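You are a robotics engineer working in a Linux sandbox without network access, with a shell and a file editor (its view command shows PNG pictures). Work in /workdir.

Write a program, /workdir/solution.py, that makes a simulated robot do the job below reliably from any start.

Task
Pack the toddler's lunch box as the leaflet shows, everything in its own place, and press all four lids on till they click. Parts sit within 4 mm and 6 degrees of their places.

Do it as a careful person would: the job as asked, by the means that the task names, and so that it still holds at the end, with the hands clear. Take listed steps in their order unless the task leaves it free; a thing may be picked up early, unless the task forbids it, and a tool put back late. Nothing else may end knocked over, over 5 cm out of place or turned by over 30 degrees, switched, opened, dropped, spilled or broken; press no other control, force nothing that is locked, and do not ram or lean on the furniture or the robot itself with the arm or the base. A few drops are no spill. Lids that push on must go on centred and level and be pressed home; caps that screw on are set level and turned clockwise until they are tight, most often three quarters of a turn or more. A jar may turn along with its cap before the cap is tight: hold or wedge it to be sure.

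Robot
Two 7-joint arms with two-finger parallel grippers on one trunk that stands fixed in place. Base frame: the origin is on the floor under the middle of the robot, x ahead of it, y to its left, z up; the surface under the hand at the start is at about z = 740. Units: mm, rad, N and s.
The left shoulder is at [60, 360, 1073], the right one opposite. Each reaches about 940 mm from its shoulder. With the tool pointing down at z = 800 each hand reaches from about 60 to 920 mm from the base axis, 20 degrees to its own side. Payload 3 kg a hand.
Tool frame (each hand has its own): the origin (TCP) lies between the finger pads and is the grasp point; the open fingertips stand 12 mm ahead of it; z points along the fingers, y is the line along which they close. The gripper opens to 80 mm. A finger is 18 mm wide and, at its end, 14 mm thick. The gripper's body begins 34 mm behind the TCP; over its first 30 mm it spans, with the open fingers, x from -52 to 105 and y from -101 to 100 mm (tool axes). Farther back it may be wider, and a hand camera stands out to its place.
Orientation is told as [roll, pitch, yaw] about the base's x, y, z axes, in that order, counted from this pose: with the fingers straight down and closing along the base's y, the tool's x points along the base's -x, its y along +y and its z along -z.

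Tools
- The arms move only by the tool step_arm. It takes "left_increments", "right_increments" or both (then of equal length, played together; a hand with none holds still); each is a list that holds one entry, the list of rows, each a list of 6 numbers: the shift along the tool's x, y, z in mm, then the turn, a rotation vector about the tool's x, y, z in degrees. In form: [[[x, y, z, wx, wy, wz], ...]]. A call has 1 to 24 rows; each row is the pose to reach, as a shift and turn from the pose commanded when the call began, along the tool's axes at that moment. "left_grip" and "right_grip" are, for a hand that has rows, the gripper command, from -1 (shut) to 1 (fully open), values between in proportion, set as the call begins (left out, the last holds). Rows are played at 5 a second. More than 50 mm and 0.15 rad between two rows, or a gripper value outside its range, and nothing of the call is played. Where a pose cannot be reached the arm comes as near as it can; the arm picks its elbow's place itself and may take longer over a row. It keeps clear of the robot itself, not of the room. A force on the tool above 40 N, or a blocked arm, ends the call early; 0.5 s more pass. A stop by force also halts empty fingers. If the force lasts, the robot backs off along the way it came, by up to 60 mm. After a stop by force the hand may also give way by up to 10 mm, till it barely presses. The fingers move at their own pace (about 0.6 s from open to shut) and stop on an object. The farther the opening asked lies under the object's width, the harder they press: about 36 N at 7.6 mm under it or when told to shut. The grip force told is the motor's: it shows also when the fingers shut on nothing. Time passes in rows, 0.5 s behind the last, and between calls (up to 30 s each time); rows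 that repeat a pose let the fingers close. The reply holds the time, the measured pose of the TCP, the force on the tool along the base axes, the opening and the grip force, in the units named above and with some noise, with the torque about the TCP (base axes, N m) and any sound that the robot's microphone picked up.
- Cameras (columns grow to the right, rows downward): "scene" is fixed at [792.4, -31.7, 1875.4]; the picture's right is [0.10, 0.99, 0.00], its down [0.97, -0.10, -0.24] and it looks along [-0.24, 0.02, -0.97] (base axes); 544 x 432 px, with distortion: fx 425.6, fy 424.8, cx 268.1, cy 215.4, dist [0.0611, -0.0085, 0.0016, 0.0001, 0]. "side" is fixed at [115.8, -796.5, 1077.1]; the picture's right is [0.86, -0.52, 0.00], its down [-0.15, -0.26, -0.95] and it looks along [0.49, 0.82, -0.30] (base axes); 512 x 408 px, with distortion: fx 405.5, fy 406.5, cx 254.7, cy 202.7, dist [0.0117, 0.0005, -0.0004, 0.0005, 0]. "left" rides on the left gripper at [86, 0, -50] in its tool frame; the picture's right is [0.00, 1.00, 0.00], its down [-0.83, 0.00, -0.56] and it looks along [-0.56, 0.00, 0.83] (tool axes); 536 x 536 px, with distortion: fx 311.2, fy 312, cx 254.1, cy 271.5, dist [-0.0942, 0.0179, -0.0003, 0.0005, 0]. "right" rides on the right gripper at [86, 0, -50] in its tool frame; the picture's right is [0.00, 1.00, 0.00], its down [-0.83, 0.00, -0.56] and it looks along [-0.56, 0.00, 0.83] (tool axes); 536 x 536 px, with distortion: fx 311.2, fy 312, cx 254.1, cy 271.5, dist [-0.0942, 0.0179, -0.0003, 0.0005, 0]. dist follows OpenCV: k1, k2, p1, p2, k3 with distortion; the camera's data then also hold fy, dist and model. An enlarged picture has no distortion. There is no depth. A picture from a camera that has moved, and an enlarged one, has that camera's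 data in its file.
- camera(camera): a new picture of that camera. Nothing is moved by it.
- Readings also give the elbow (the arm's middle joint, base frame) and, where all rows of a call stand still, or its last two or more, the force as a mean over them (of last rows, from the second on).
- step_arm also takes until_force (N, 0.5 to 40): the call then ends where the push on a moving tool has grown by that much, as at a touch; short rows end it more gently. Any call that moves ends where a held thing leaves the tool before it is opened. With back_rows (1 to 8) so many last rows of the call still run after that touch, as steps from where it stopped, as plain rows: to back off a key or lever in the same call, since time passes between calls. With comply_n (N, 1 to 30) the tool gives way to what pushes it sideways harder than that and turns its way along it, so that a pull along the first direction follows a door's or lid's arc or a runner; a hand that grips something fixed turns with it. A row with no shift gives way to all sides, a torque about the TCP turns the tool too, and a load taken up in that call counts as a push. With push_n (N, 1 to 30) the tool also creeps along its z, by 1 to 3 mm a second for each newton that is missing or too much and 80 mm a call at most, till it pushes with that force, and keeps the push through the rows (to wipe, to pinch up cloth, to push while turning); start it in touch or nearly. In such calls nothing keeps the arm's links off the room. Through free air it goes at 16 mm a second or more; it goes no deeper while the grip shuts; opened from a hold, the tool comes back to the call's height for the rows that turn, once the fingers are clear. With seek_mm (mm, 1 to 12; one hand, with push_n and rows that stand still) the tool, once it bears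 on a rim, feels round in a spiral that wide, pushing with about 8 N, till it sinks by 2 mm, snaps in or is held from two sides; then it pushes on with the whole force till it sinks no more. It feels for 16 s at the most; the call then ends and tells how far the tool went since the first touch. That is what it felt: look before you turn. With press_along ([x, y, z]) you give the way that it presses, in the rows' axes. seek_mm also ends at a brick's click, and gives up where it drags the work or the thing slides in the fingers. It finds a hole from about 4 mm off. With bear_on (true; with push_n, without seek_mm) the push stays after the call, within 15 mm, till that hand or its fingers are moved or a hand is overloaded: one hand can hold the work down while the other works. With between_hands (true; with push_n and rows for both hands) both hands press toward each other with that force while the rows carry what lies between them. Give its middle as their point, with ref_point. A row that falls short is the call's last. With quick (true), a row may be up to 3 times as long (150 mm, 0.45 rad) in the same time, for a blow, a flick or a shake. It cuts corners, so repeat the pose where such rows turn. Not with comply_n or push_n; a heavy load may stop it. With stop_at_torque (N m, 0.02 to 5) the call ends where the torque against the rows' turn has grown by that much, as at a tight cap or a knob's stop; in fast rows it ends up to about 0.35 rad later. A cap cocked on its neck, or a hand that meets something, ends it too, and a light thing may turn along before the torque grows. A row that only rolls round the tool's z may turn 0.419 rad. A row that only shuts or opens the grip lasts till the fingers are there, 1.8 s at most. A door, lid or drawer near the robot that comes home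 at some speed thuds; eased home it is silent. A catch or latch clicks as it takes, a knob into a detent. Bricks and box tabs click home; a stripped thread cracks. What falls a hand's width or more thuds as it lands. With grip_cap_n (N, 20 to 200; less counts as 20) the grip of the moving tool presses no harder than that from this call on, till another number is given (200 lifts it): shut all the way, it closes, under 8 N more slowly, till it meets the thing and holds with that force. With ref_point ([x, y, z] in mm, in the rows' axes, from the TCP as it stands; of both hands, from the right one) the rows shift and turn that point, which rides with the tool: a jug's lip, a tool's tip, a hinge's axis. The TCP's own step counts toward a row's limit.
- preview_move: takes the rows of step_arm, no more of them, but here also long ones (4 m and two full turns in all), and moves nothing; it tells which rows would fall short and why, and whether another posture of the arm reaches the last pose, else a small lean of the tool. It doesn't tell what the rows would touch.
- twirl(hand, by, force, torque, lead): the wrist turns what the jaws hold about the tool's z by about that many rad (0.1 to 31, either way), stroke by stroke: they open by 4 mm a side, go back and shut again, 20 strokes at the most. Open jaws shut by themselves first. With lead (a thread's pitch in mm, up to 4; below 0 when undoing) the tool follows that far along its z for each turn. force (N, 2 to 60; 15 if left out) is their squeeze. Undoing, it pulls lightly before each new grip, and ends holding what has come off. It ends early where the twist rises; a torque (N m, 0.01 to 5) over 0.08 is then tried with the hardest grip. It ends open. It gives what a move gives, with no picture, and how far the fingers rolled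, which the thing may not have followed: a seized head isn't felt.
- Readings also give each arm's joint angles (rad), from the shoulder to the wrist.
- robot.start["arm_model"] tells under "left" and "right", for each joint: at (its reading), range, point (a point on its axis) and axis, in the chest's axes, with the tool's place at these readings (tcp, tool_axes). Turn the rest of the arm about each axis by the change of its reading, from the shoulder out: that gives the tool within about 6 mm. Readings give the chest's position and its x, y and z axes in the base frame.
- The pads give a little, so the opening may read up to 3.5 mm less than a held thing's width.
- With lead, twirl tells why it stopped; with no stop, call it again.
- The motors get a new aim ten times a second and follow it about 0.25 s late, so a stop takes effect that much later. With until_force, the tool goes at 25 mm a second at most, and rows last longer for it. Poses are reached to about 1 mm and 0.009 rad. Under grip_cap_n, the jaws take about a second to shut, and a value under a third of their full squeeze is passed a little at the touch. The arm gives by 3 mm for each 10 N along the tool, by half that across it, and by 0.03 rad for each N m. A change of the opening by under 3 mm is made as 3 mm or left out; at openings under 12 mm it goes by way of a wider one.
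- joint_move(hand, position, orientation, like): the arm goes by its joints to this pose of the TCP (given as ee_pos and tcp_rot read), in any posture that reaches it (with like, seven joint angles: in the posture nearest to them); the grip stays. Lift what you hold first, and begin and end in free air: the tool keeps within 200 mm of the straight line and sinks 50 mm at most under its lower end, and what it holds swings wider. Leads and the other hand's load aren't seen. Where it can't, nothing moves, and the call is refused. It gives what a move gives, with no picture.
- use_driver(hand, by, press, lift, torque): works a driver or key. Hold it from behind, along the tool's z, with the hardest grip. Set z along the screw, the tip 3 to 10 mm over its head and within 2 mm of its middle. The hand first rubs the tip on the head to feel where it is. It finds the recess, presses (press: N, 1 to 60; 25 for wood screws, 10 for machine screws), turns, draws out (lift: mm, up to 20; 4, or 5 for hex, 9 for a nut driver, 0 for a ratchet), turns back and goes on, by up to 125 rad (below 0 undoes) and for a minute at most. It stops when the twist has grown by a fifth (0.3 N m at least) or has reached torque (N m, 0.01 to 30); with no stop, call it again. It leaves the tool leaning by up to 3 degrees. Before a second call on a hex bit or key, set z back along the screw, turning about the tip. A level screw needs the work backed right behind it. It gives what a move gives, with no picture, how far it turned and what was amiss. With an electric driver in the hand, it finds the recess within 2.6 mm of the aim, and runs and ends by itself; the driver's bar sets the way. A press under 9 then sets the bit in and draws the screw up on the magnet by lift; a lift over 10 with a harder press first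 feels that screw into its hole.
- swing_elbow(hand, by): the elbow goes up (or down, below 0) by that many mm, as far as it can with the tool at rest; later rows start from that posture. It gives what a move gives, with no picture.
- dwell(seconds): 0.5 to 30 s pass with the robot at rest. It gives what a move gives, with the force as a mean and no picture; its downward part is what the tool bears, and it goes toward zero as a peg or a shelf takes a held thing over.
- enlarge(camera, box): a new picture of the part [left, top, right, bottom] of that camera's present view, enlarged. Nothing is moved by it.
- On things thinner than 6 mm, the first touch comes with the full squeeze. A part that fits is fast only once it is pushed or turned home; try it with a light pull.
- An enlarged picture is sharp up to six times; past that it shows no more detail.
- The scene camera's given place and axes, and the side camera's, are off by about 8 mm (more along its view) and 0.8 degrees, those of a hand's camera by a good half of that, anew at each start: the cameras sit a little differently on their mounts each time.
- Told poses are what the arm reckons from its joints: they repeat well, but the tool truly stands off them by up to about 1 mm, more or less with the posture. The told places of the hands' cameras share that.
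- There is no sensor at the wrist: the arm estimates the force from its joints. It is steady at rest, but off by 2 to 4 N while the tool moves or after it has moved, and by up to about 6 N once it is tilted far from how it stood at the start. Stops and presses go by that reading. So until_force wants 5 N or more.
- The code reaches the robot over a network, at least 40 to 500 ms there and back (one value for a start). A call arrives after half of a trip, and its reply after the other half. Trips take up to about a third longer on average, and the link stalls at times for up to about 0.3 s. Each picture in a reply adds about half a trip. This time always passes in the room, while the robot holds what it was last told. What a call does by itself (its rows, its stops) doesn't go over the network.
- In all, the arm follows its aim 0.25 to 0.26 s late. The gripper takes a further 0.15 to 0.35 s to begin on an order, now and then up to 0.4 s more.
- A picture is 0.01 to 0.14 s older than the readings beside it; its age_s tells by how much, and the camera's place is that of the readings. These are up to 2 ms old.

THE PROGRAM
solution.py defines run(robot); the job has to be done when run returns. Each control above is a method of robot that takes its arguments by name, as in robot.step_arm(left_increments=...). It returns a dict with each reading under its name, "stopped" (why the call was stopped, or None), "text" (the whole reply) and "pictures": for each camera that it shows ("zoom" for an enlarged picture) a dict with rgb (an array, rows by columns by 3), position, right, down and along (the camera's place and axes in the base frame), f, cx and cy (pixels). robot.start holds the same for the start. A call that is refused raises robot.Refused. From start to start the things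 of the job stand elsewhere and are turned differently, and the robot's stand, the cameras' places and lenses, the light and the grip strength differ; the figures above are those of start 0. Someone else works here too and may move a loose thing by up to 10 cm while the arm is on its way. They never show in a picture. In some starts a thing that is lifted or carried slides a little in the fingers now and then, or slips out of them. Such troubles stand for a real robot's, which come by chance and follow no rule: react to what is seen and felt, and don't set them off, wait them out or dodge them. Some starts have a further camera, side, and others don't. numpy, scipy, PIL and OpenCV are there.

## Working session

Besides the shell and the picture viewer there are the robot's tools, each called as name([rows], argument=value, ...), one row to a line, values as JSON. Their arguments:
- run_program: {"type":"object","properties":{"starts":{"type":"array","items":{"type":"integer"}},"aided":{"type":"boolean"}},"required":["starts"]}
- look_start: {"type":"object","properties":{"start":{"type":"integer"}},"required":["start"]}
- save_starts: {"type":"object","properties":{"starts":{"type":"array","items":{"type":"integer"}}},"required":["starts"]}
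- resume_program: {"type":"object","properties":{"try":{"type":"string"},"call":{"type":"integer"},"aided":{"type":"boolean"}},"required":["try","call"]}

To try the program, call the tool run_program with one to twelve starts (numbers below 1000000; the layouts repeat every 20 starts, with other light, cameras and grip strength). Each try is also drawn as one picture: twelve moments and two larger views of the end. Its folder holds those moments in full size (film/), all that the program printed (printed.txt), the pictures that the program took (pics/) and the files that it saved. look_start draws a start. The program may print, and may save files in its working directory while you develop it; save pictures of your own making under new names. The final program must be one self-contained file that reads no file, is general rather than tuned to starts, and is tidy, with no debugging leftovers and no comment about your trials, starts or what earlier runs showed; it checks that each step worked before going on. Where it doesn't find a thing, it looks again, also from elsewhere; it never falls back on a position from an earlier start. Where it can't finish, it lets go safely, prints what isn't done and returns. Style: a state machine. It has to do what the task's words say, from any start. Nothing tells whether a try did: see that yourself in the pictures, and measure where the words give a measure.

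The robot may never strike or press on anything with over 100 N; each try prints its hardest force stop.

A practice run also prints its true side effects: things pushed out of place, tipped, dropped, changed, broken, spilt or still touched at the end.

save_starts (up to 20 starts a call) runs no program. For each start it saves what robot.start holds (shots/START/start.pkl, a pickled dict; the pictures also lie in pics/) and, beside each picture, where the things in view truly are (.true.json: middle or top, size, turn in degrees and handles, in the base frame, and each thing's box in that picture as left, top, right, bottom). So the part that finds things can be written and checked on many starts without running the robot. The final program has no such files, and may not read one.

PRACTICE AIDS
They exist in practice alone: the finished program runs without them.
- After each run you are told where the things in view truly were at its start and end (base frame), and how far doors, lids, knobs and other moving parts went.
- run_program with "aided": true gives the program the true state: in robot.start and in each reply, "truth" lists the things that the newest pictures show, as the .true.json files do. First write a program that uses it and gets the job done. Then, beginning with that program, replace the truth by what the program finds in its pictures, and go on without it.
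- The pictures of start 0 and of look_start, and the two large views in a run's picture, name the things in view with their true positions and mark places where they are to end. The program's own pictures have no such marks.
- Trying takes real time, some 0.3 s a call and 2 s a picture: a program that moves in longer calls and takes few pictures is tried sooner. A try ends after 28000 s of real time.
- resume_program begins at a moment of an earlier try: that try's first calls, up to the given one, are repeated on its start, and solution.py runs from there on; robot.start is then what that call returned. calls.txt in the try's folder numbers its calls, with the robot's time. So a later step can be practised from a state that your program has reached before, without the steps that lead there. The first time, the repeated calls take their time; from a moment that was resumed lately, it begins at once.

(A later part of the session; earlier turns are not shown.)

```bash
cd /workdir; cat src/f_bench.py; cat src/b_shapes.py
```

```text
# ----------------------------------------------------------------------------- the bench

def around(point, radius):
    return np.clip(point[:2] + np.array([[-radius], [radius]]), *WORK_AREA)


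def on_table(frame):
    return level(*frame[:2, 3], TABLE, yaw_of(frame))


class Bench:
    """What is known of the things on the table, and the means to look at them and to move over them."""

    def __init__(self, robot):
        self.robot, self.readings = robot, dict(robot.start)
        self.arms = [Arm(robot, name, self.readings) for name in ("left", "right")]
        self.box, self.loose, self.packed = None, [], []
        self.ground = None      # the outline round where the things stood at first: that much is surely table

    @property
    def things(self):
        return ([self.box] if self.box else []) + self.loose + self.packed

    def missing(self):
        """How many things of each kind are not accounted for."""
        return {kind: kind.count - sum(thing.kind is kind for thing in self.things) for kind in KINDS}

    def screens(self, thing):
        return [other for other in self.things if other is not thing and other.kind not in (BOARD, LEAFLET)
                and gap(other.frame, thing.frame) < 150 + other.kind.size[0] / 2]

    def go(self, arm, goal, opening=None, load=None):
        """Takes a hand and the points of its load to the goal, or above it, well over all that may stand about."""
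        widest = max(arm.opening, opening or 0)
        stop = arm.move(*route(arm, goal, widest, load, Terrain(self.things, RIM)), opening=opening)
        if stop:
            raise Fault(f"the {arm.name} hand was stopped on its way: {stop}")

    def rise(self, arm, load=None):
        """Lifts a hand straight up till it and its load are over all that may stand about."""
        height = clear_height(arm.pose, arm.opening, load, Terrain(self.things, RIM))
        if height > arm.pose[2, 3]:
            arm.move(raised_to(arm.pose, height), step=12)

    def park(self, arm):
        """Takes a hand home; by its joints if the arm is wound too far for a straight way."""
        try:
            if np.linalg.norm(arm.pose[:3, 3] - arm.home[:3, 3]) > 20:
                self.go(arm, arm.home, 80)
        except Fault:
            if arm.wound < 0.9:
                raise
        if arm.wound > 0.45:
            arm.unwind()

    def travel(self, arm, goal, opening):
        """As go for an empty hand, once the other arm is out of the way."""
        self.park(self.arms[arm is self.arms[0]])
        if arm.wound > 0.9:
            self.park(arm)
        self.go(arm, goal, opening)

    def look(self, arm):
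        reply = self.robot.camera(camera=arm.name)
        self.readings.update(reply)
        return View(reply["pictures"][arm.name], arm.pose, arm.opening, arm.mount, arm.balance)

    def tour(self, arm, stations):
        """Views from each of these tool poses."""
        views = []
        for station in stations:
            self.travel(arm, arm.within_reach(station), 80)
            views.append(self.look(arm))
        return views

    def look_down(self, arm, thing, swivel=0.0):
        """A view of a thing from close above, with the hand swivelled by so much from how it stands."""
        yaw = yaw_of(arm.pose @ DOWN) - np.copysign(swivel, arm.twist(arm.pose))
        return self.tour(arm, [tool((*thing.middle[:2], 950), yaw) @ pose((-35, 0, 0))])[0]

    def drag(self, way, firmness):
        """Draws a thing along with the fingertips on its top; returns False if its top stands too high."""
        arm, bite = way.arm, UP * (way.bite + 0.5 * min(firmness, 3))
        self.travel(arm, shifted(way.start, UP * 12), way.opening)
        too_high = (arm.move(shifted(way.start, UP * 12), step=8, until_force=8)
                    or arm.move(shifted(way.start, UP * 3), step=4, until_force=5))
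        if not too_high:
            arm.move(shifted(way.start, -bite), shifted(way.end, -bite), step=way.pace)
        self.rise(arm)
        return not too_high

    def stations(self, arm, shift=0.0):
        """Tool poses from which an arm's camera covers its half of the table."""
        x = self.box.middle[0] + shift
        return [tool((max(x + dx, 310), y * arm.side, 1080), 0) for dx, y in ((-190, 420), (60, 420), (60, 140), (-190, 140))]

    def sweep(self, shift):
        """Looks over the whole table again for what is missing."""
        views = [view for arm in self.arms for view in self.tour(arm, self.stations(arm, shift))]
        self.loose += discover(self.missing(), views, self.things)

    def circle(self, arm, point):
        """Views of a point from three sides."""
        yaw = arm.bearing(point) - arm.side * 45 * DEG
        return self.tour(arm, [tool((*point[:2], 960), yaw + arm.side * extra * DEG) for extra in (80, 0, -80)])

    def calibrate(self, arm, views, close_views):
        """Finds the colour cast and the true pose of an arm's camera, and with them the box."""
        arm.balance = table_colour(views)
        for view in views:
            view.rebalance(arm.balance)
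        for start in [self.box] + search(BOX, close_views, area=around(self.box.middle, 280)):
            mount, found = calibrate(views, on_table(start.frame))
            if found.score > 0.75:
                arm.mount, self.box.frame = mount, facing(found.frame, close_views)
                return
        raise Fault("the box is not to be made out")

    def move_box(self, frame):
        change, self.box.frame = frame @ inverse(self.box.frame), frame
        for thing in self.packed:
            thing.frame = change @ thing.frame

    def follow_box(self, view, screens=()):
        """Fits the box near where it was; returns whether the view bears it out."""
        prior = close_to(self.box.frame, np.zeros(3), (1, 1, 0.3, 0.001, 0.001, 0.01))
        found = fit(BOX, self.box.frame, [view], prior, (3, 2, 1.5), screens)
        if found.score < 0.6:
            farther = fit(BOX, self.box.frame, [view], prior, (8, 6, 4, 2.5, 1.5), screens)
            found = farther if farther.score > found.score + 0.08 else found
        if found.score > 0.4:
            self.move_box(on_table(found.frame))
        return found.score > 0.4

    def keep_track(self, view):
        if not self.follow_box(view):
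            self.seek_box(view)

    def seek_box(self, view):
        """Finds the box after it has been moved."""
        found = search(BOX, [view], area=around(self.box.middle, 280))
        if not found or found[0].trust < CREDIBLE:
            raise Fault("the box is not to be seen")
        yaw = yaw_of(self.box.frame)
        self.move_box(level(*found[0].frame[:2, 3], TABLE, yaw + wrap(yaw_of(found[0].frame) - yaw, np.pi)))

    def measure(self, thing, views):
        """Fits a thing that sits level in the box; returns how well the views bear it out."""
        prior, screens = close_to(thing.frame, thing.kind.middle, (5, 5, 0.5, 0.005, 0.005, 0.1)), self.screens(thing)
        if thing.kind in (SANDWICH, RICE_CAKE, *CUTLERY):
            views = [view.brightened() for view in views]
            found = fit(crown(thing.kind), thing.frame, views, prior, (8, 5, 4, 3.5), screens)
        else:
            found = fit(thing.kind, thing.frame, views, prior, (8, 5, 3, 2, 1.5), screens)
        if found.score > CREDIBLE:
            thing.frame = raised_to(found.frame, thing.frame[2, 3])
        return found.score

    def relocate(self, thing, views):
        """Finds a loose thing where it was or, failing that, nearby; returns whether it did."""
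        others = [other for other in self.things if other is not thing]
        supports = [other for other in others if other.kind in SUPPORTS]
        reaches = (6, 4, 2.5, 1.5)
        if thing.perched or thing.overturned and not thing.roll:    # on its end, it shows little of its turn
            prior = close_to(thing.frame, thing.kind.middle, (1.5, 1.5, 0.3, 0.001, 0.001, 0.02))
            found = fit(thing.kind, thing.frame, views, prior, reaches, self.screens(thing))
        else:
            found = settle(thing.kind, thing.straightened, views, supports, self.screens(thing), reaches)
        if angle_between(thing.frame, thing.straightened) > 3 * DEG:
            prior = resting(thing.kind, thing.frame, 2.0, 0.1)
            leaning = fit(thing.kind, thing.frame, views, prior, reaches, self.screens(thing))
            found = leaning if leaning.score > found.score + 0.03 else found
        if found.score < 0.55 and not thing.overturned:
            nearby = discover({thing.kind: 1}, views, others, around(thing.middle, 120 + thing.kind.size[0] / 2))
            found = max([found] + nearby, key=lambda candidate: candidate.trust)
        if found.score > 0.4:
            thing.frame = found.frame
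        return found.score > 0.4

    def seek_dropped(self, arm, kind, point, place):
        """The thing of this kind that has landed near a point on its way to a place, or None."""
        views, area = self.circle(arm, point), around(point, 110 + kind.size[0] / 2)
        if covers(self.box.footprint, point, 40):
            self.follow_box(views[1])
        found = tumbled(kind, views, self.things, area)
        plain = discover({kind: 1}, views, self.things, area)
        if kind in DIVIDERS and found.overturned:
            found.frame = notched(found, views)
            plain = [settle(kind, found.straightened, views, [thing for thing in self.loose if thing.kind in SUPPORTS])]
        if plain and plain[0].score > found.score - 0.06:
            found = plain[0]
            found.perched = apply(found.frame, kind.points)[:, 2].min() > TABLE + BOARD.size[2] + 3
        if HOLDS[kind].soft and gap(pose(point), place) < 100:      # shaded there, food hardly stands out
            shaded = Thing(kind, place, perched=True)
            if self.measure(shaded, views) > max(found.score, 0.5):
                return shaded
        return found if found.score > CREDIBLE else None

    def peer(self, arm, thing, heading):
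        """An enlarged view of a thing, slanting down on it from the side that lies this way."""
        stations = [tool((*thing.middle[:2], 850), heading + np.pi + extra * DEG) @ pose((45, 0, 0)) for extra in (0, 25, -25)]
        self.travel(arm, arm.within_reach(next(filter(arm.reaches, stations), stations[0])), 80)
        view = self.look(arm)
        pixels = view.project(apply(thing.frame, thing.kind.points))[0]
        box = np.clip([pixels.min(0) - 20, pixels.max(0) + 20], 0, view.limit)
        reply = self.robot.enlarge(camera=arm.name, box=[int(edge) for edge in box.ravel()])
        return View(reply["pictures"]["zoom"], arm.pose, arm.opening, arm.mount, arm.balance)

    def side_up(self, arm, thing):
        """Finds which way up a piece of cutlery lies; from above, its back looks much like its face."""
        along, screens = np.arctan2(thing.frame[1, 0], thing.frame[0, 0]), self.screens(thing)
        views = [self.peer(arm, thing, along + side) for side in (QUARTER, -QUARTER)]
        starts = [rolled(thing.frame, thing.kind, k * QUARTER) for k in range(4)]
        fits = [fit(thing.kind, start, views, resting(thing.kind, start, 3, 0.05), (6, 4, 2.5, 1.5, 1, 0.7), screens)
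                for start in starts]
        best = max(fits, key=lambda found: found.score + snugness(found, views, screens) - 0.03 * found.overturned)
        if best.score > CREDIBLE:
            thing.frame = best.frame

    def review(self, thing, view):
        """Notices neighbours of a thing that are no longer where they were."""
        for other in self.screens(thing):
            if other in self.loose and other.kind not in SUPPORTS:
                found = fit(other.kind, other.frame, [view], resting(other.kind, other.frame), (4, 2), self.screens(other))
                if found.seen > 50 and found.score < 0.25:
                    self.relocate(other, [view])

    def load_in_hand(self, arm, kind, frame, view):
        """Fits a thing that was taken in this frame; it may since have slid down or swung between the pads."""
        shape = gripped(kind, arm.opening)
        pads, jaws = apply(inverse(frame), view.tool[:3, 3]), view.tool[:3, 1]
        ahead = unit(np.cross(jaws, UP))
        axes = np.c_[ahead, jaws, np.cross(ahead, jaws)]
        roll = 0.03 if HOLDS[kind].soft or kind is ICE_PACK else 0.003
        across = 0.1 if kind is COVER else 1        # the jaws centre it better than its few edges in view can tell
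        best = fit(shape, frame, [view], close_to(frame, pads, (1, across, 0.4, roll, 0.005, 0.003), axes), (4, 2.5, 1.5))
        to_beat = best.score + (0.2 if kind is RICE_CAKE else 0.12)
        for slide, swing in ((3, 0), (8, 0), (4, 14), (4, -14), (4, 30), (4, -30)):
            if to_beat < (1 if slide < 4 else 0.7):
                start = moved(frame, np.r_[-slide * axes[:, 2], swing * DEG * jaws], pads)
                prior = close_to(start, pads, (1, across, 3, max(roll, 0.01), 0.08, 0.01), axes)
                found = fit(shape, start, [view], prior, (10, 7, 4, 2.5, 1.5))
                if found.score > to_beat:
                    best, to_beat = found, found.score + 0.05
        return best


# ----------------------------------------------------------------------------- the parts

def ring(length, width, radius, z, steps=6):
    """A rectangle with round corners (a circle if the radius is half its size) at height z."""
    angles = np.linspace(0, np.pi / 2, steps)
    corners = []
    for quarter, (sx, sy) in enumerate([(1, 1), (-1, 1), (-1, -1), (1, -1)]):
        a = angles + quarter * np.pi / 2
        corners.append(np.c_[sx * (length / 2 - radius) + radius * np.cos(a),
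                             sy * (width / 2 - radius) + radius * np.sin(a), np.full(steps, z)])
    return np.vstack(corners)


def circle(radius, z):
    return ring(2 * radius, 2 * radius, radius, z, 13)


def slab(length, width, height, corner, edge, at=(0, 0, 0)):
    """Surface points of an upright block or disc with rounded edges, its foot at `at`."""
    rings = []
    for angle in np.linspace(0, np.pi / 2, 4):
        inset, rise = edge * (1 - np.cos(angle)), edge * (1 - np.sin(angle))
        for z in (rise, height - rise):
            rings.append(ring(length - 2 * inset, width - 2 * inset, max(corner - inset, 0), z,
                              13 if corner > 10 else 4))
    return np.vstack(rings) + at


def block(x, y, z):
    """The eight corners of a block given by its extents."""
    return np.array([(a, b, c) for a in x for b in y for c in z], float)


def lying(points, rotation):
    """The frame of a body that is turned by a rotation vector and rests on the level z = 0."""
    frame = pose(rotation=turn(rotation))
    placed = apply(frame, points)
    return shifted(frame, -np.r_[(placed.min(0) + placed.max(0))[:2] / 2, placed[:, 2].min()])


@dataclass(eq=False)
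class Kind:
    """A sort of thing. Its frame stands in the middle of its foot, x along its length."""
    name: str
    colour: str
    symmetry: int                               # equal turns about z; 0 for round
    hulls: list                                 # convex bodies that show: (points, colour)
    faces: list = field(default_factory=list)   # flat faces, anticlockwise: (points, colour)
    solids: list = None                         # convex bodies that hide things and stop the hand
    count: int = 1
    falls: tuple = ()                           # turns to the other ways in which it may be lying
    tumbles: tuple = ()                         # and to those in which it may land when dropped

    def __post_init__(self):
        self.solids = self.solids or [points for points, _ in self.hulls]
        self.points = np.vstack([points for points, _ in self.hulls])
        self.centres = [(points.min(0) + points.max(0)) / 2 for points, _ in self.hulls]
        self.size = np.ptp(self.points, axis=0)
        self.middle = np.array([0, 0, self.size[2] / 2])
        self.rests = [np.eye(4)] + [lying(self.points, np.array(fall) * DEG) for fall in self.falls]
        self.landings = self.rests + [lying(self.points, np.array(fall) * DEG) for fall in self.tumbles]


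def gripped(kind, opening):
    """A thing as it looks in the jaws.

    Soft food is squeezed, a rice cake's top merges with its side, and the long divider's sides mirror the box.
    """
    if kind is LONG_DIVIDER:
        return Kind(kind.name, kind.colour, kind.symmetry, [(kind.points, "mirroring lime")])
    scale = (1, min((opening + 1) / kind.size[1], 1) if kind in FOOD else 1, 1)
    hulls, faces = ([(points * scale, colour) for points, colour in parts] for parts in (kind.hulls, kind.faces))
    return Kind(kind.name, kind.colour, kind.symmetry, hulls, [] if kind is RICE_CAKE else faces)


def crown(kind):
    """A thing as it looks in a compartment, where its sides are in the dark."""
    colour = "reddish" if kind in CUTLERY else kind.colour
    tops = [(points[points[:, 2] > points[:, 2].max() - 2], colour) for points, _ in kind.hulls]
    return Kind(kind.name, colour, kind.symmetry, tops)


def make_pot(colour):
    body = np.vstack([circle(21.8, 0), circle(23, 3.5), circle(25, 38)])
    return Kind(f"{colour} pot", colour, 0, [(body, colour)], tumbles=([0, 87, 0],))


def make_disc(name, diameter, height, edge, count):
    return Kind(name, "white", 0, [(slab(diameter, diameter, height, diameter / 2, edge), "white")],
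                [(circle(diameter / 2 - 0.15, height - 0.7 * edge), "white")], count=count)


def make_divider(name, colour, length, count):
    body = np.vstack([ring(length - 8, 3.4, 0, 0, 1), ring(length, 3.4, 0, 5, 1), ring(length, 3.4, 0, 36, 1)])
    return Kind(name, colour, 2, [(body, colour)], count=count, tumbles=([90, 0, 0],))


def make_cutlery(name, colour, head):
    handle = slab(62, 16.5, 15.5, 3.3, 3.3, (-21, 0, 0))
    return Kind(name, colour, 1, [(handle, colour), (head, colour)], tumbles=([90, 0, 0], [0, -90, 0]))


def make_sandwich():
    jam = np.array([[25, -22, 9.7], [25, 22, 9.7], [25, 22, 14], [25, -22, 14]])
    faces = [(apply(level(0, 0, 0, k * np.pi / 2), jam), "jam") for k in range(4)]
    return Kind("sandwich", "bread", 4, [(slab(50, 50, 22, 3, 2.5), "bread")], faces, count=2)


def make_muffin():
    dome = [circle(25.3 * np.cos(a), 25.5 + 16 * np.sin(a)) for a in np.radians([0, 15, 30, 45, 60, 75, 88])]
    case = np.vstack([circle(17.8, 0), circle(24.3, 25.3)])
    return Kind("muffin", "brown", 0, [(np.vstack(dome), "brown"), (case, "white")], falls=([0, 75, 0],))


def make_box():
    body = np.vstack([ring(172, 238, 5, 1.3), ring(172, 238, 5, RIM - 1), ring(170.6, 236.6, 4.4, RIM)])
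    walls = [block((s * 83, s * 86), (-119, 119), (0, RIM)) for s in (-1, 1)]
    walls += [block((-86, 86), (s * 116, s * 119), (0, RIM)) for s in (-1, 1)]
    return Kind("lunch box", "blue", 1, [(body, "blue")], solids=walls + PARTITIONS)


def make_cover():
    """Its plate is made of tiles, so that its height is right at each place also when it leans."""
    tiles = [block((x, x + 15.35), (y, y + 15), (0, 13)) for x in 15.35 * np.arange(-8, 8) for y in range(-90, 90, 15)]
    return Kind("box lid", "lime", 2, [(slab(245.5, 180, 13, 8, 5), "lime")],
                solids=tiles + [block((-45, 45), (-7, 7), (13, 38))])


def make_leaflet():
    """It leans back from its foot, along its own y."""
    sheet = np.array([(x, 150 * k, 2 + 265 * k) for x in (-210.5, 210.5) for k in (0, 1)])
    steps = [block((-208, 208), (2.5 * k + 4, 155), (0, 4.5 * k + 4.5)) for k in range(60)]
    return Kind("leaflet", "white", 1, [(sheet, "white")], solids=steps)


FLOOR, RIM, SLOTS = 4.0, 56.0, (-36, 0, 36)
PARTITIONS = [block((47, 50), (-116, 116), (0, 40)), block((-83, 47), (-90, -87), (0, 40)),
              block((50, 83), (-1.5, 1.5), (0, 40))]
BOX, COVER, LEAFLET = make_box(), make_cover(), make_leaflet()
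BOARD = Kind("cutting board", "wood", 2, [(slab(250, 165, 10, 4, 3), "wood")])
RACK = Kind("rack", "tan", 2, [(slab(170, 106, 6, 1, 1), "tan")],
            solids=[block((-85, 85), (-53, 53), (0, 6))] + [
                block((-50, 50), (y + s * 3, y + s * 9), (0, 17)) for y in SLOTS for s in (-1, 1)])
LONG_DIVIDER = make_divider("long divider", "lime", 201, 1)
SHORT_DIVIDER = make_divider("short divider", "yellow", 128, 2)
NOTCHES = {LONG_DIVIDER: [(x, 0, z) for x in (-34.5, 34.5) for z in range(22, 35, 2)],
           SHORT_DIVIDER: [(0, 0, z) for z in range(2, 15, 2)]}
ORANGE_POT, GREEN_POT, PURPLE_POT = (make_pot(colour) for colour in ("orange", "green", "purple"))
POT_LID = make_disc("pot lid", 56.7, 11.3, 1.5, 3)
RICE_CAKE = make_disc("rice cake", 50, 16, 2.8, 2)
SANDWICH, MUFFIN = make_sandwich(), make_muffin()
FORK = make_cutlery("fork", "pink", slab(29.6, 21.7, 4, 1.5, 1.5, (37, 0, 4.65)))
SPOON = make_cutlery("spoon", "red", np.vstack([circle(8.4, 3.5), circle(12, 8.7)]) * (1.18, 1, 1) + (37.3, 0, 0))
ICE_PACK = Kind("ice pack", "ice", 2, [(slab(118.3, 20.2, 45.6, 3.7, 3.7), "ice")], tumbles=([90, 0, 0], [0, -90, 0]))
SUPPORTS, DIVIDERS = (BOARD, RACK), (LONG_DIVIDER, SHORT_DIVIDER)
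POTS, FOOD, CUTLERY = (ORANGE_POT, GREEN_POT, PURPLE_POT), (RICE_CAKE, SANDWICH, MUFFIN), (FORK, SPOON)
LONG = (*DIVIDERS, *CUTLERY, ICE_PACK)
PARTS = (*LONG, *POTS, POT_LID, *FOOD)
KINDS = (BOX, LEAFLET, COVER) + SUPPORTS + PARTS
```

```bash
cd /workdir; python ev2.py 068; for s in 330 331 336 337; do echo == $s; tail -25 runs/068_start$s/dbg.txt | cut -c1-220; done
```

```text
068_start326 15 parts; worst ['rice cake 2.1', 'chunky spoon 1.7', 'snack pot lid 1.7'] angle 1
068_start327 15 parts; worst ['ice pack 2.2', 'orange snack pot 1.4', 'snack pot lid 1.2'] angle 1
068_start328 15 parts; worst ['mini muffin 2.4', 'rice cake 1.7', 'green snack pot 1.6'] angle 1
068_start329 15 parts; worst ['purple snack pot 3.0', 'chunky fork 2.3', 'chunky spoon 1.7'] angle 0
068_start330 15 parts; worst ['sandwich square 3.0', 'mini muffin 2.2', 'green snack pot 2.1'] angle 1
068_start331 14 parts; worst ['orange snack pot 4.8', 'rice cake 2.0', 'chunky fork 2.0'] angle 2
068_start332 15 parts; worst ['mini muffin 1.8', 'green snack pot 1.8', 'sandwich square 1.6'] angle 1
068_start333 15 parts; worst ['chunky spoon 1.9', 'green snack pot 1.9', 'orange snack pot 1.2'] angle 180
068_start334 15 parts; worst ['chunky spoon 1.7', 'rice cake 1.6', 'rice cake 1.6'] angle 1
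068_start335 15 parts; worst ['ice pack 1.7', 'mini muffin 1.7', 'rice cake 1.5'] angle 0
068_start336 13 parts; worst ['mini muffin 2.0', 'snack pot lid 1.8', 'purple snack pot 1.7'] angle 0
068_start337 14 parts; worst ['chunky spoon 2.0', 'purple snack pot 1.6', 'snack pot lid 0.9'] angle 1
== 330
  plan right c1 at[ 805.3 -417.2  746.6] pick t0 c1 o33 l0.0 g(0,p0) place z823 fall0 
    relocate box lid v578 s0.97 n168 d[-0.4  1.  -0.1] a0.0 
    close_in box lid v580 s1.00 n91 d[-0.4 -0.4  0.5] a0.1 
    grasp #583 w13.6/34.1
box lid: emulated drop 0.96 at [ 655.4 -100.4  872.8]
RECOVER box lid #587 t1295 cpu104 j3 0.3 0.3
    follow_box lunch box v595 s0.56 n180 d[-0.2  0.3  0. ] a0.0 err[ 0.2  0.1 -0.6] y-0.0 t0/0
    follow_box lunch box v595 s0.56 n180 d[-0.2  0.3  0. ] a0.0 err[ 0.2  0.1 -0.6] y-0.0 t0/0
  SEEK [(array([ 672.9, -135.5,  801.4]), 's0.99', True, '')] find
FIND box lid #597 t1315 cpu106 j3 0.3 0.5
  plan right c4 at[ 672.9 -135.5  801.4] pick t4 c3 o33 l0.0 g(0,p0) place z823 fall0 
    relocate box lid v599 s1.00 n162 d[-0.3  0.6 -0.3] a0.0 
    relocate box lid v599 s1.00 n162 d[-0.3  0.6 -0.7] a0.2 
    close_in box lid v601 s1.00 n96 d[ 0.1 -0.4  0.3] a0.1 
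    grasp #604 w13.6/35.0
    load_in_hand box lid v607 s0.82 n71 d[-0.1 -0.3  0.3] a0.2 
    load_in_hand box lid v607 s0.87 n72 d[-0.1 -0.4  3.3] a0.3 
     #611 r [655.3 -99.1 824.8] F[1.  0.8 1. ] w13.6/34.5 row 5 (right hand): the force on the tool changed by as much as  
    lower #611 d[0.1 0.1 2.1] w13.6/34.5
     #612 r [657.5 -98.5 823.6] F[-7.2 -2.8 28.4] w13.6/35.2  ['heard: snap']
    measure box lid v617 s1.00 n145 d[ 2.1  2.  -0.3] a0.3 
    CHECK off[2.1 1.9 0. ]
FIND  #617 t1355 cpu106 j3 0.3 0.3
The lunch box is packed and shut.
END #618 t1360 cpu106
== 331
RECOVER ice pack #448 t1025 cpu70 j3 0.3 0.3
FIND ice pack #448 t1025 cpu70 j3 0.3 0.3
    follow_box lunch box v452 s0.97 n227 d[0.  0.2 0. ] a0.0 err[-0.2 -0.3 -0.6] y0.6 t0/0
ice pack: there is none that a hand can take
RECOVER ice pack #454 t1040 cpu83 j3 0.3 0.7
FIND ice pack #454 t1040 cpu83 j3 0.3 0.7
ice pack: there is none that a hand can take
RECOVER ice pack #473 t1095 cpu83 j3 0.4 0.8
FIND ice pack #473 t1095 cpu83 j3 0.4 0.8
     #479 unwind
    follow_box lunch box v477 s0.97 n229 d[-0.1 -0.2 -0.1] a0.0 err[-0.3 -0.5 -0.8] y0.5 t0/0
ice pack: there is none that a hand can take
RECOVER ice pack #482 t1119 cpu95 j3 0.4 0.1
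FIND ice pack #482 t1119 cpu95 j3 0.4 0.1
     #494 unwind
ice pack: there is none that a hand can take
RECOVER ice pack #502 t1176 cpu96 j3 0.3 0.2
FIND ice pack #502 t1176 cpu96 j3 0.3 0.2
    follow_box lunch box v506 s0.97 n228 d[ 0.2  0.1 -0. ] a0.0 err[-0.2 -0.4 -0.7] y0.5 t0/0
ice pack: there is none that a hand can take
RECOVER ice pack #508 t1191 cpu107 j3 0.3 0.5
FIND ice pack #508 t1191 cpu107 j3 0.3 0.5
ice pack: there is none that a hand can take
Not done: ice pack, box lid
END #528 t1249 cpu108
== 336
RECOVER spoon #429 t781 cpu55 j3 0.3 0.4
FIND spoon #429 t781 cpu55 j3 0.3 0.4
    follow_box lunch box v434 s0.90 n230 d[-0.  -0.2 -0.1] a0.0 err[ 0.5 -1.6 -0.8] y0.1 t0/0
spoon: there is none that a hand can take
RECOVER spoon #436 t797 cpu60 j3 0.4 0.1
FIND spoon #436 t797 cpu60 j3 0.4 0.1
spoon: there is none that a hand can take
RECOVER spoon #454 t833 cpu61 j3 0.1 0.2
FIND spoon #454 t833 cpu61 j3 0.1 0.2
    follow_box lunch box v459 s0.90 n230 d[ 0.1 -0.  -0.2] a0.0 err[ 0.7 -1.6 -0.8] y0.1 t0/0
spoon: there is none that a hand can take
RECOVER spoon #461 t849 cpu65 j3 0.7 0.2
FIND spoon #461 t849 cpu65 j3 0.7 0.2
spoon: there is none that a hand can take
RECOVER spoon #479 t885 cpu66 j3 0.1 0.0
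FIND spoon #479 t885 cpu66 j3 0.1 0.0
    follow_box lunch box v484 s0.91 n230 d[-0.2  0.1 -0.2] a0.0 err[ 0.5 -1.5 -0.9] y0.0 t0/0
spoon: there is none that a hand can take
RECOVER spoon #486 t901 cpu70 j3 0.9 0.4
FIND spoon #486 t901 cpu70 j3 0.9 0.4
     #489 unwind
spoon: there is none that a hand can take
     #508 unwind
Not done: spoon, ice pack, box lid
END #508 t947 cpu71
== 337
FIND ice pack #441 t898 cpu66 j3 0.4 0.4
    follow_box lunch box v445 s1.00 n226 d[ 0.2 -0.  -0. ] a0.0 err[-0.   0.4 -0.7] y0.1 t0/0
ice pack: there is none that a hand can take
RECOVER ice pack #447 t911 cpu72 j3 0.4 0.7
FIND ice pack #447 t911 cpu72 j3 0.4 0.7
     #459 unwind
ice pack: there is none that a hand can take
RECOVER ice pack #467 t955 cpu73 j3 0.3 0.8
FIND ice pack #467 t955 cpu73 j3 0.3 0.8
    follow_box lunch box v472 s1.00 n224 d[-0.2 -0.1 -0. ] a0.0 err[-0.2  0.3 -0.7] y0.1 t0/0
ice pack: there is none that a hand can take
RECOVER ice pack #474 t971 cpu79 j3 0.3 1.0
FIND ice pack #474 t971 cpu79 j3 0.3 1.0
     #477 unwind
ice pack: there is none that a hand can take
RECOVER ice pack #494 t1017 cpu80 j3 0.4 0.3
FIND ice pack #494 t1017 cpu80 j3 0.4 0.3
    follow_box lunch box v498 s1.00 n225 d[ 0.2  0.2 -0.1] a0.0 err[-0.   0.5 -0.7] y0.1 t0/0
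ice pack: there is none that a hand can take
RECOVER ice pack #500 t1030 cpu87 j3 0.4 0.5
FIND ice pack #500 t1030 cpu87 j3 0.4 0.5
     #512 unwind
ice pack: there is none that a hand can take
Not done: ice pack, box lid
END #521 t1078 cpu88
```

```bash
cd /workdir; grep -n "spoon" runs/068_start336/dbg.txt | head -40 | cut -c1-220; echo; awk '/FIND spoon/{f=1} f{print; n++} n>40{exit}' runs/068_start336/dbg.txt | cut -c1-240
```

```text
198:FIND spoon #355 t633 cpu42 j3 0.2 0.5
200:    relocate spoon v358 s0.70 n71 d[ 1.  -0.5 -0.1] a0.0 err[40.3  7.6 -0.2] y-0.3 t0/0
201:    close_in spoon v360 s0.75 n65 d[ 0.2 -0.2  0.2] a0.1 err[40.5  7.5  0. ] y-0.2 t0/0
203:    load_in_hand spoon v366 s0.65 n54 d[-0.3 -0.6  0.5] a0.0 err[  1.1 -41.1   0.7] y-0.2 t0/1
204:    load_in_hand spoon v366 s0.60 n53 d[0.2 1.6 0.3] a6.5 err[  1.5 -39.   -2.5] y0.4 t6/1
208:    measure spoon v374 s0.34 n67 d[-0.2  2.9 -0. ] a2.0 err[  1.6 -35.4 -35.6] y-1.8 t0/39
209:    measure spoon v376 s0.35 n129 d[-0.1  3.2  0.2] a2.6 err[  1.7 -35.2 -35.4] y-2.4 t0/39
210:spoon: it is not to be seen in its place
212:    measure spoon v378 s0.35 n62 d[0.2 3.4 0. ] a2.8 err[  2.  -35.  -35.6] y-2.6 t0/39
215:FIND spoon #384 t686 cpu47 j3 0.6 0.2
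216:spoon: there is none that a hand can take
217:RECOVER spoon #384 t686 cpu48 j3 0.6 0.2
218:FIND spoon #384 t686 cpu48 j3 0.6 0.2
219:spoon: there is none that a hand can take
220:RECOVER spoon #402 t722 cpu49 j3 0.1 0.6
221:FIND spoon #402 t722 cpu49 j3 0.1 0.6
223:spoon: there is none that a hand can take
224:RECOVER spoon #409 t738 cpu54 j3 0.8 0.1
225:FIND spoon #409 t738 cpu54 j3 0.8 0.1
227:spoon: there is none that a hand can take
228:RECOVER spoon #429 t781 cpu55 j3 0.3 0.4
229:FIND spoon #429 t781 cpu55 j3 0.3 0.4
231:spoon: there is none that a hand can take
232:RECOVER spoon #436 t797 cpu60 j3 0.4 0.1
233:FIND spoon #436 t797 cpu60 j3 0.4 0.1
234:spoon: there is none that a hand can take
235:RECOVER spoon #454 t833 cpu61 j3 0.1 0.2
236:FIND spoon #454 t833 cpu61 j3 0.1 0.2
238:spoon: there is none that a hand can take
239:RECOVER spoon #461 t849 cpu65 j3 0.7 0.2
240:FIND spoon #461 t849 cpu65 j3 0.7 0.2
241:spoon: there is none that a hand can take
242:RECOVER spoon #479 t885 cpu66 j3 0.1 0.0
243:FIND spoon #479 t885 cpu66 j3 0.1 0.0
245:spoon: there is none that a hand can take
246:RECOVER spoon #486 t901 cpu70 j3 0.9 0.4
247:FIND spoon #486 t901 cpu70 j3 0.9 0.4
249:spoon: there is none that a hand can take
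251:Not done: spoon, ice pack, box lid

FIND spoon #355 t633 cpu42 j3 0.2 0.5
  plan left c51 at[526.3 124.1 747.9] pick t0 c2 o35 l0.0 g(-34,p0) place z809 fall47 
    relocate spoon v358 s0.70 n71 d[ 1.  -0.5 -0.1] a0.0 err[40.3  7.6 -0.2] y-0.3 t0/0
    close_in spoon v360 s0.75 n65 d[ 0.2 -0.2  0.2] a0.1 err[40.5  7.5  0. ] y-0.2 t0/0
    grasp #363 w17.2/28.8
    load_in_hand spoon v366 s0.65 n54 d[-0.3 -0.6  0.5] a0.0 err[  1.1 -41.1   0.7] y-0.2 t0/1
    load_in_hand spoon v366 s0.60 n53 d[0.2 1.6 0.3] a6.5 err[  1.5 -39.   -2.5] y0.4 t6/1
    follow_box lunch box v366 s0.94 n108 d[ 0.8 -1.1 -0.4] a0.2 err[ 0.9 -1.9 -1. ] y0.2 t0/0
    lower #370 d[-0.5  0.4  0.6] w17.2/28.5
    follow_box lunch box v374 s0.93 n195 d[-0.4  0.3 -0.3] a0.1 err[ 0.5 -1.6 -0.9] y0.1 t0/0
    measure spoon v374 s0.34 n67 d[-0.2  2.9 -0. ] a2.0 err[  1.6 -35.4 -35.6] y-1.8 t0/39
    measure spoon v376 s0.35 n129 d[-0.1  3.2  0.2] a2.6 err[  1.7 -35.2 -35.4] y-2.4 t0/39
spoon: it is not to be seen in its place
    CHECK off[0. 0. 0.] TRUE-err[  1.4 -37.  -31.2] y0.0 t0/39
    measure spoon v378 s0.35 n62 d[0.2 3.4 0. ] a2.8 err[  2.  -35.  -35.6] y-2.6 t0/39
    follow_box lunch box v382 s0.84 n230 d[ 0.2  0.1 -0.3] a0.0 err[ 0.7 -1.4 -0.9] y0.1 t0/0
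  SEEK [(array([709.4, 104.5, 783.5]), 's0.75', True, 'err[ 0.4 -0.5  0.5] y-0.5 t39/39')] find
FIND spoon #384 t686 cpu47 j3 0.6 0.2
spoon: there is none that a hand can take
RECOVER spoon #384 t686 cpu48 j3 0.6 0.2
FIND spoon #384 t686 cpu48 j3 0.6 0.2
spoon: there is none that a hand can take
RECOVER spoon #402 t722 cpu49 j3 0.1 0.6
FIND spoon #402 t722 cpu49 j3 0.1 0.6
    follow_box lunch box v407 s0.91 n230 d[-0.2  0.1 -0.3] a0.0 err[ 0.5 -1.3 -0.9] y0.1 t0/0
spoon: there is none that a hand can take
RECOVER spoon #409 t738 cpu54 j3 0.8 0.1
FIND spoon #409 t738 cpu54 j3 0.8 0.1
     #416 unwind
spoon: there is none that a hand can take
RECOVER spoon #429 t781 cpu55 j3 0.3 0.4
FIND spoon #429 t781 cpu55 j3 0.3 0.4
    follow_box lunch box v434 s0.90 n230 d[-0.  -0.2 -0.1] a0.0 err[ 0.5 -1.6 -0.8] y0.1 t0/0
spoon: there is none that a hand can take
RECOVER spoon #436 t797 cpu60 j3 0.4 0.1
FIND spoon #436 t797 cpu60 j3 0.4 0.1
spoon: there is none that a hand can take
RECOVER spoon #454 t833 cpu61 j3 0.1 0.2
FIND spoon #454 t833 cpu61 j3 0.1 0.2
    follow_box lunch box v459 s0.90 n230 d[ 0.1 -0.  -0.2] a0.0 err[ 0.7 -1.6 -0.8] y0.1 t0/0
spoon: there is none that a hand can take
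```

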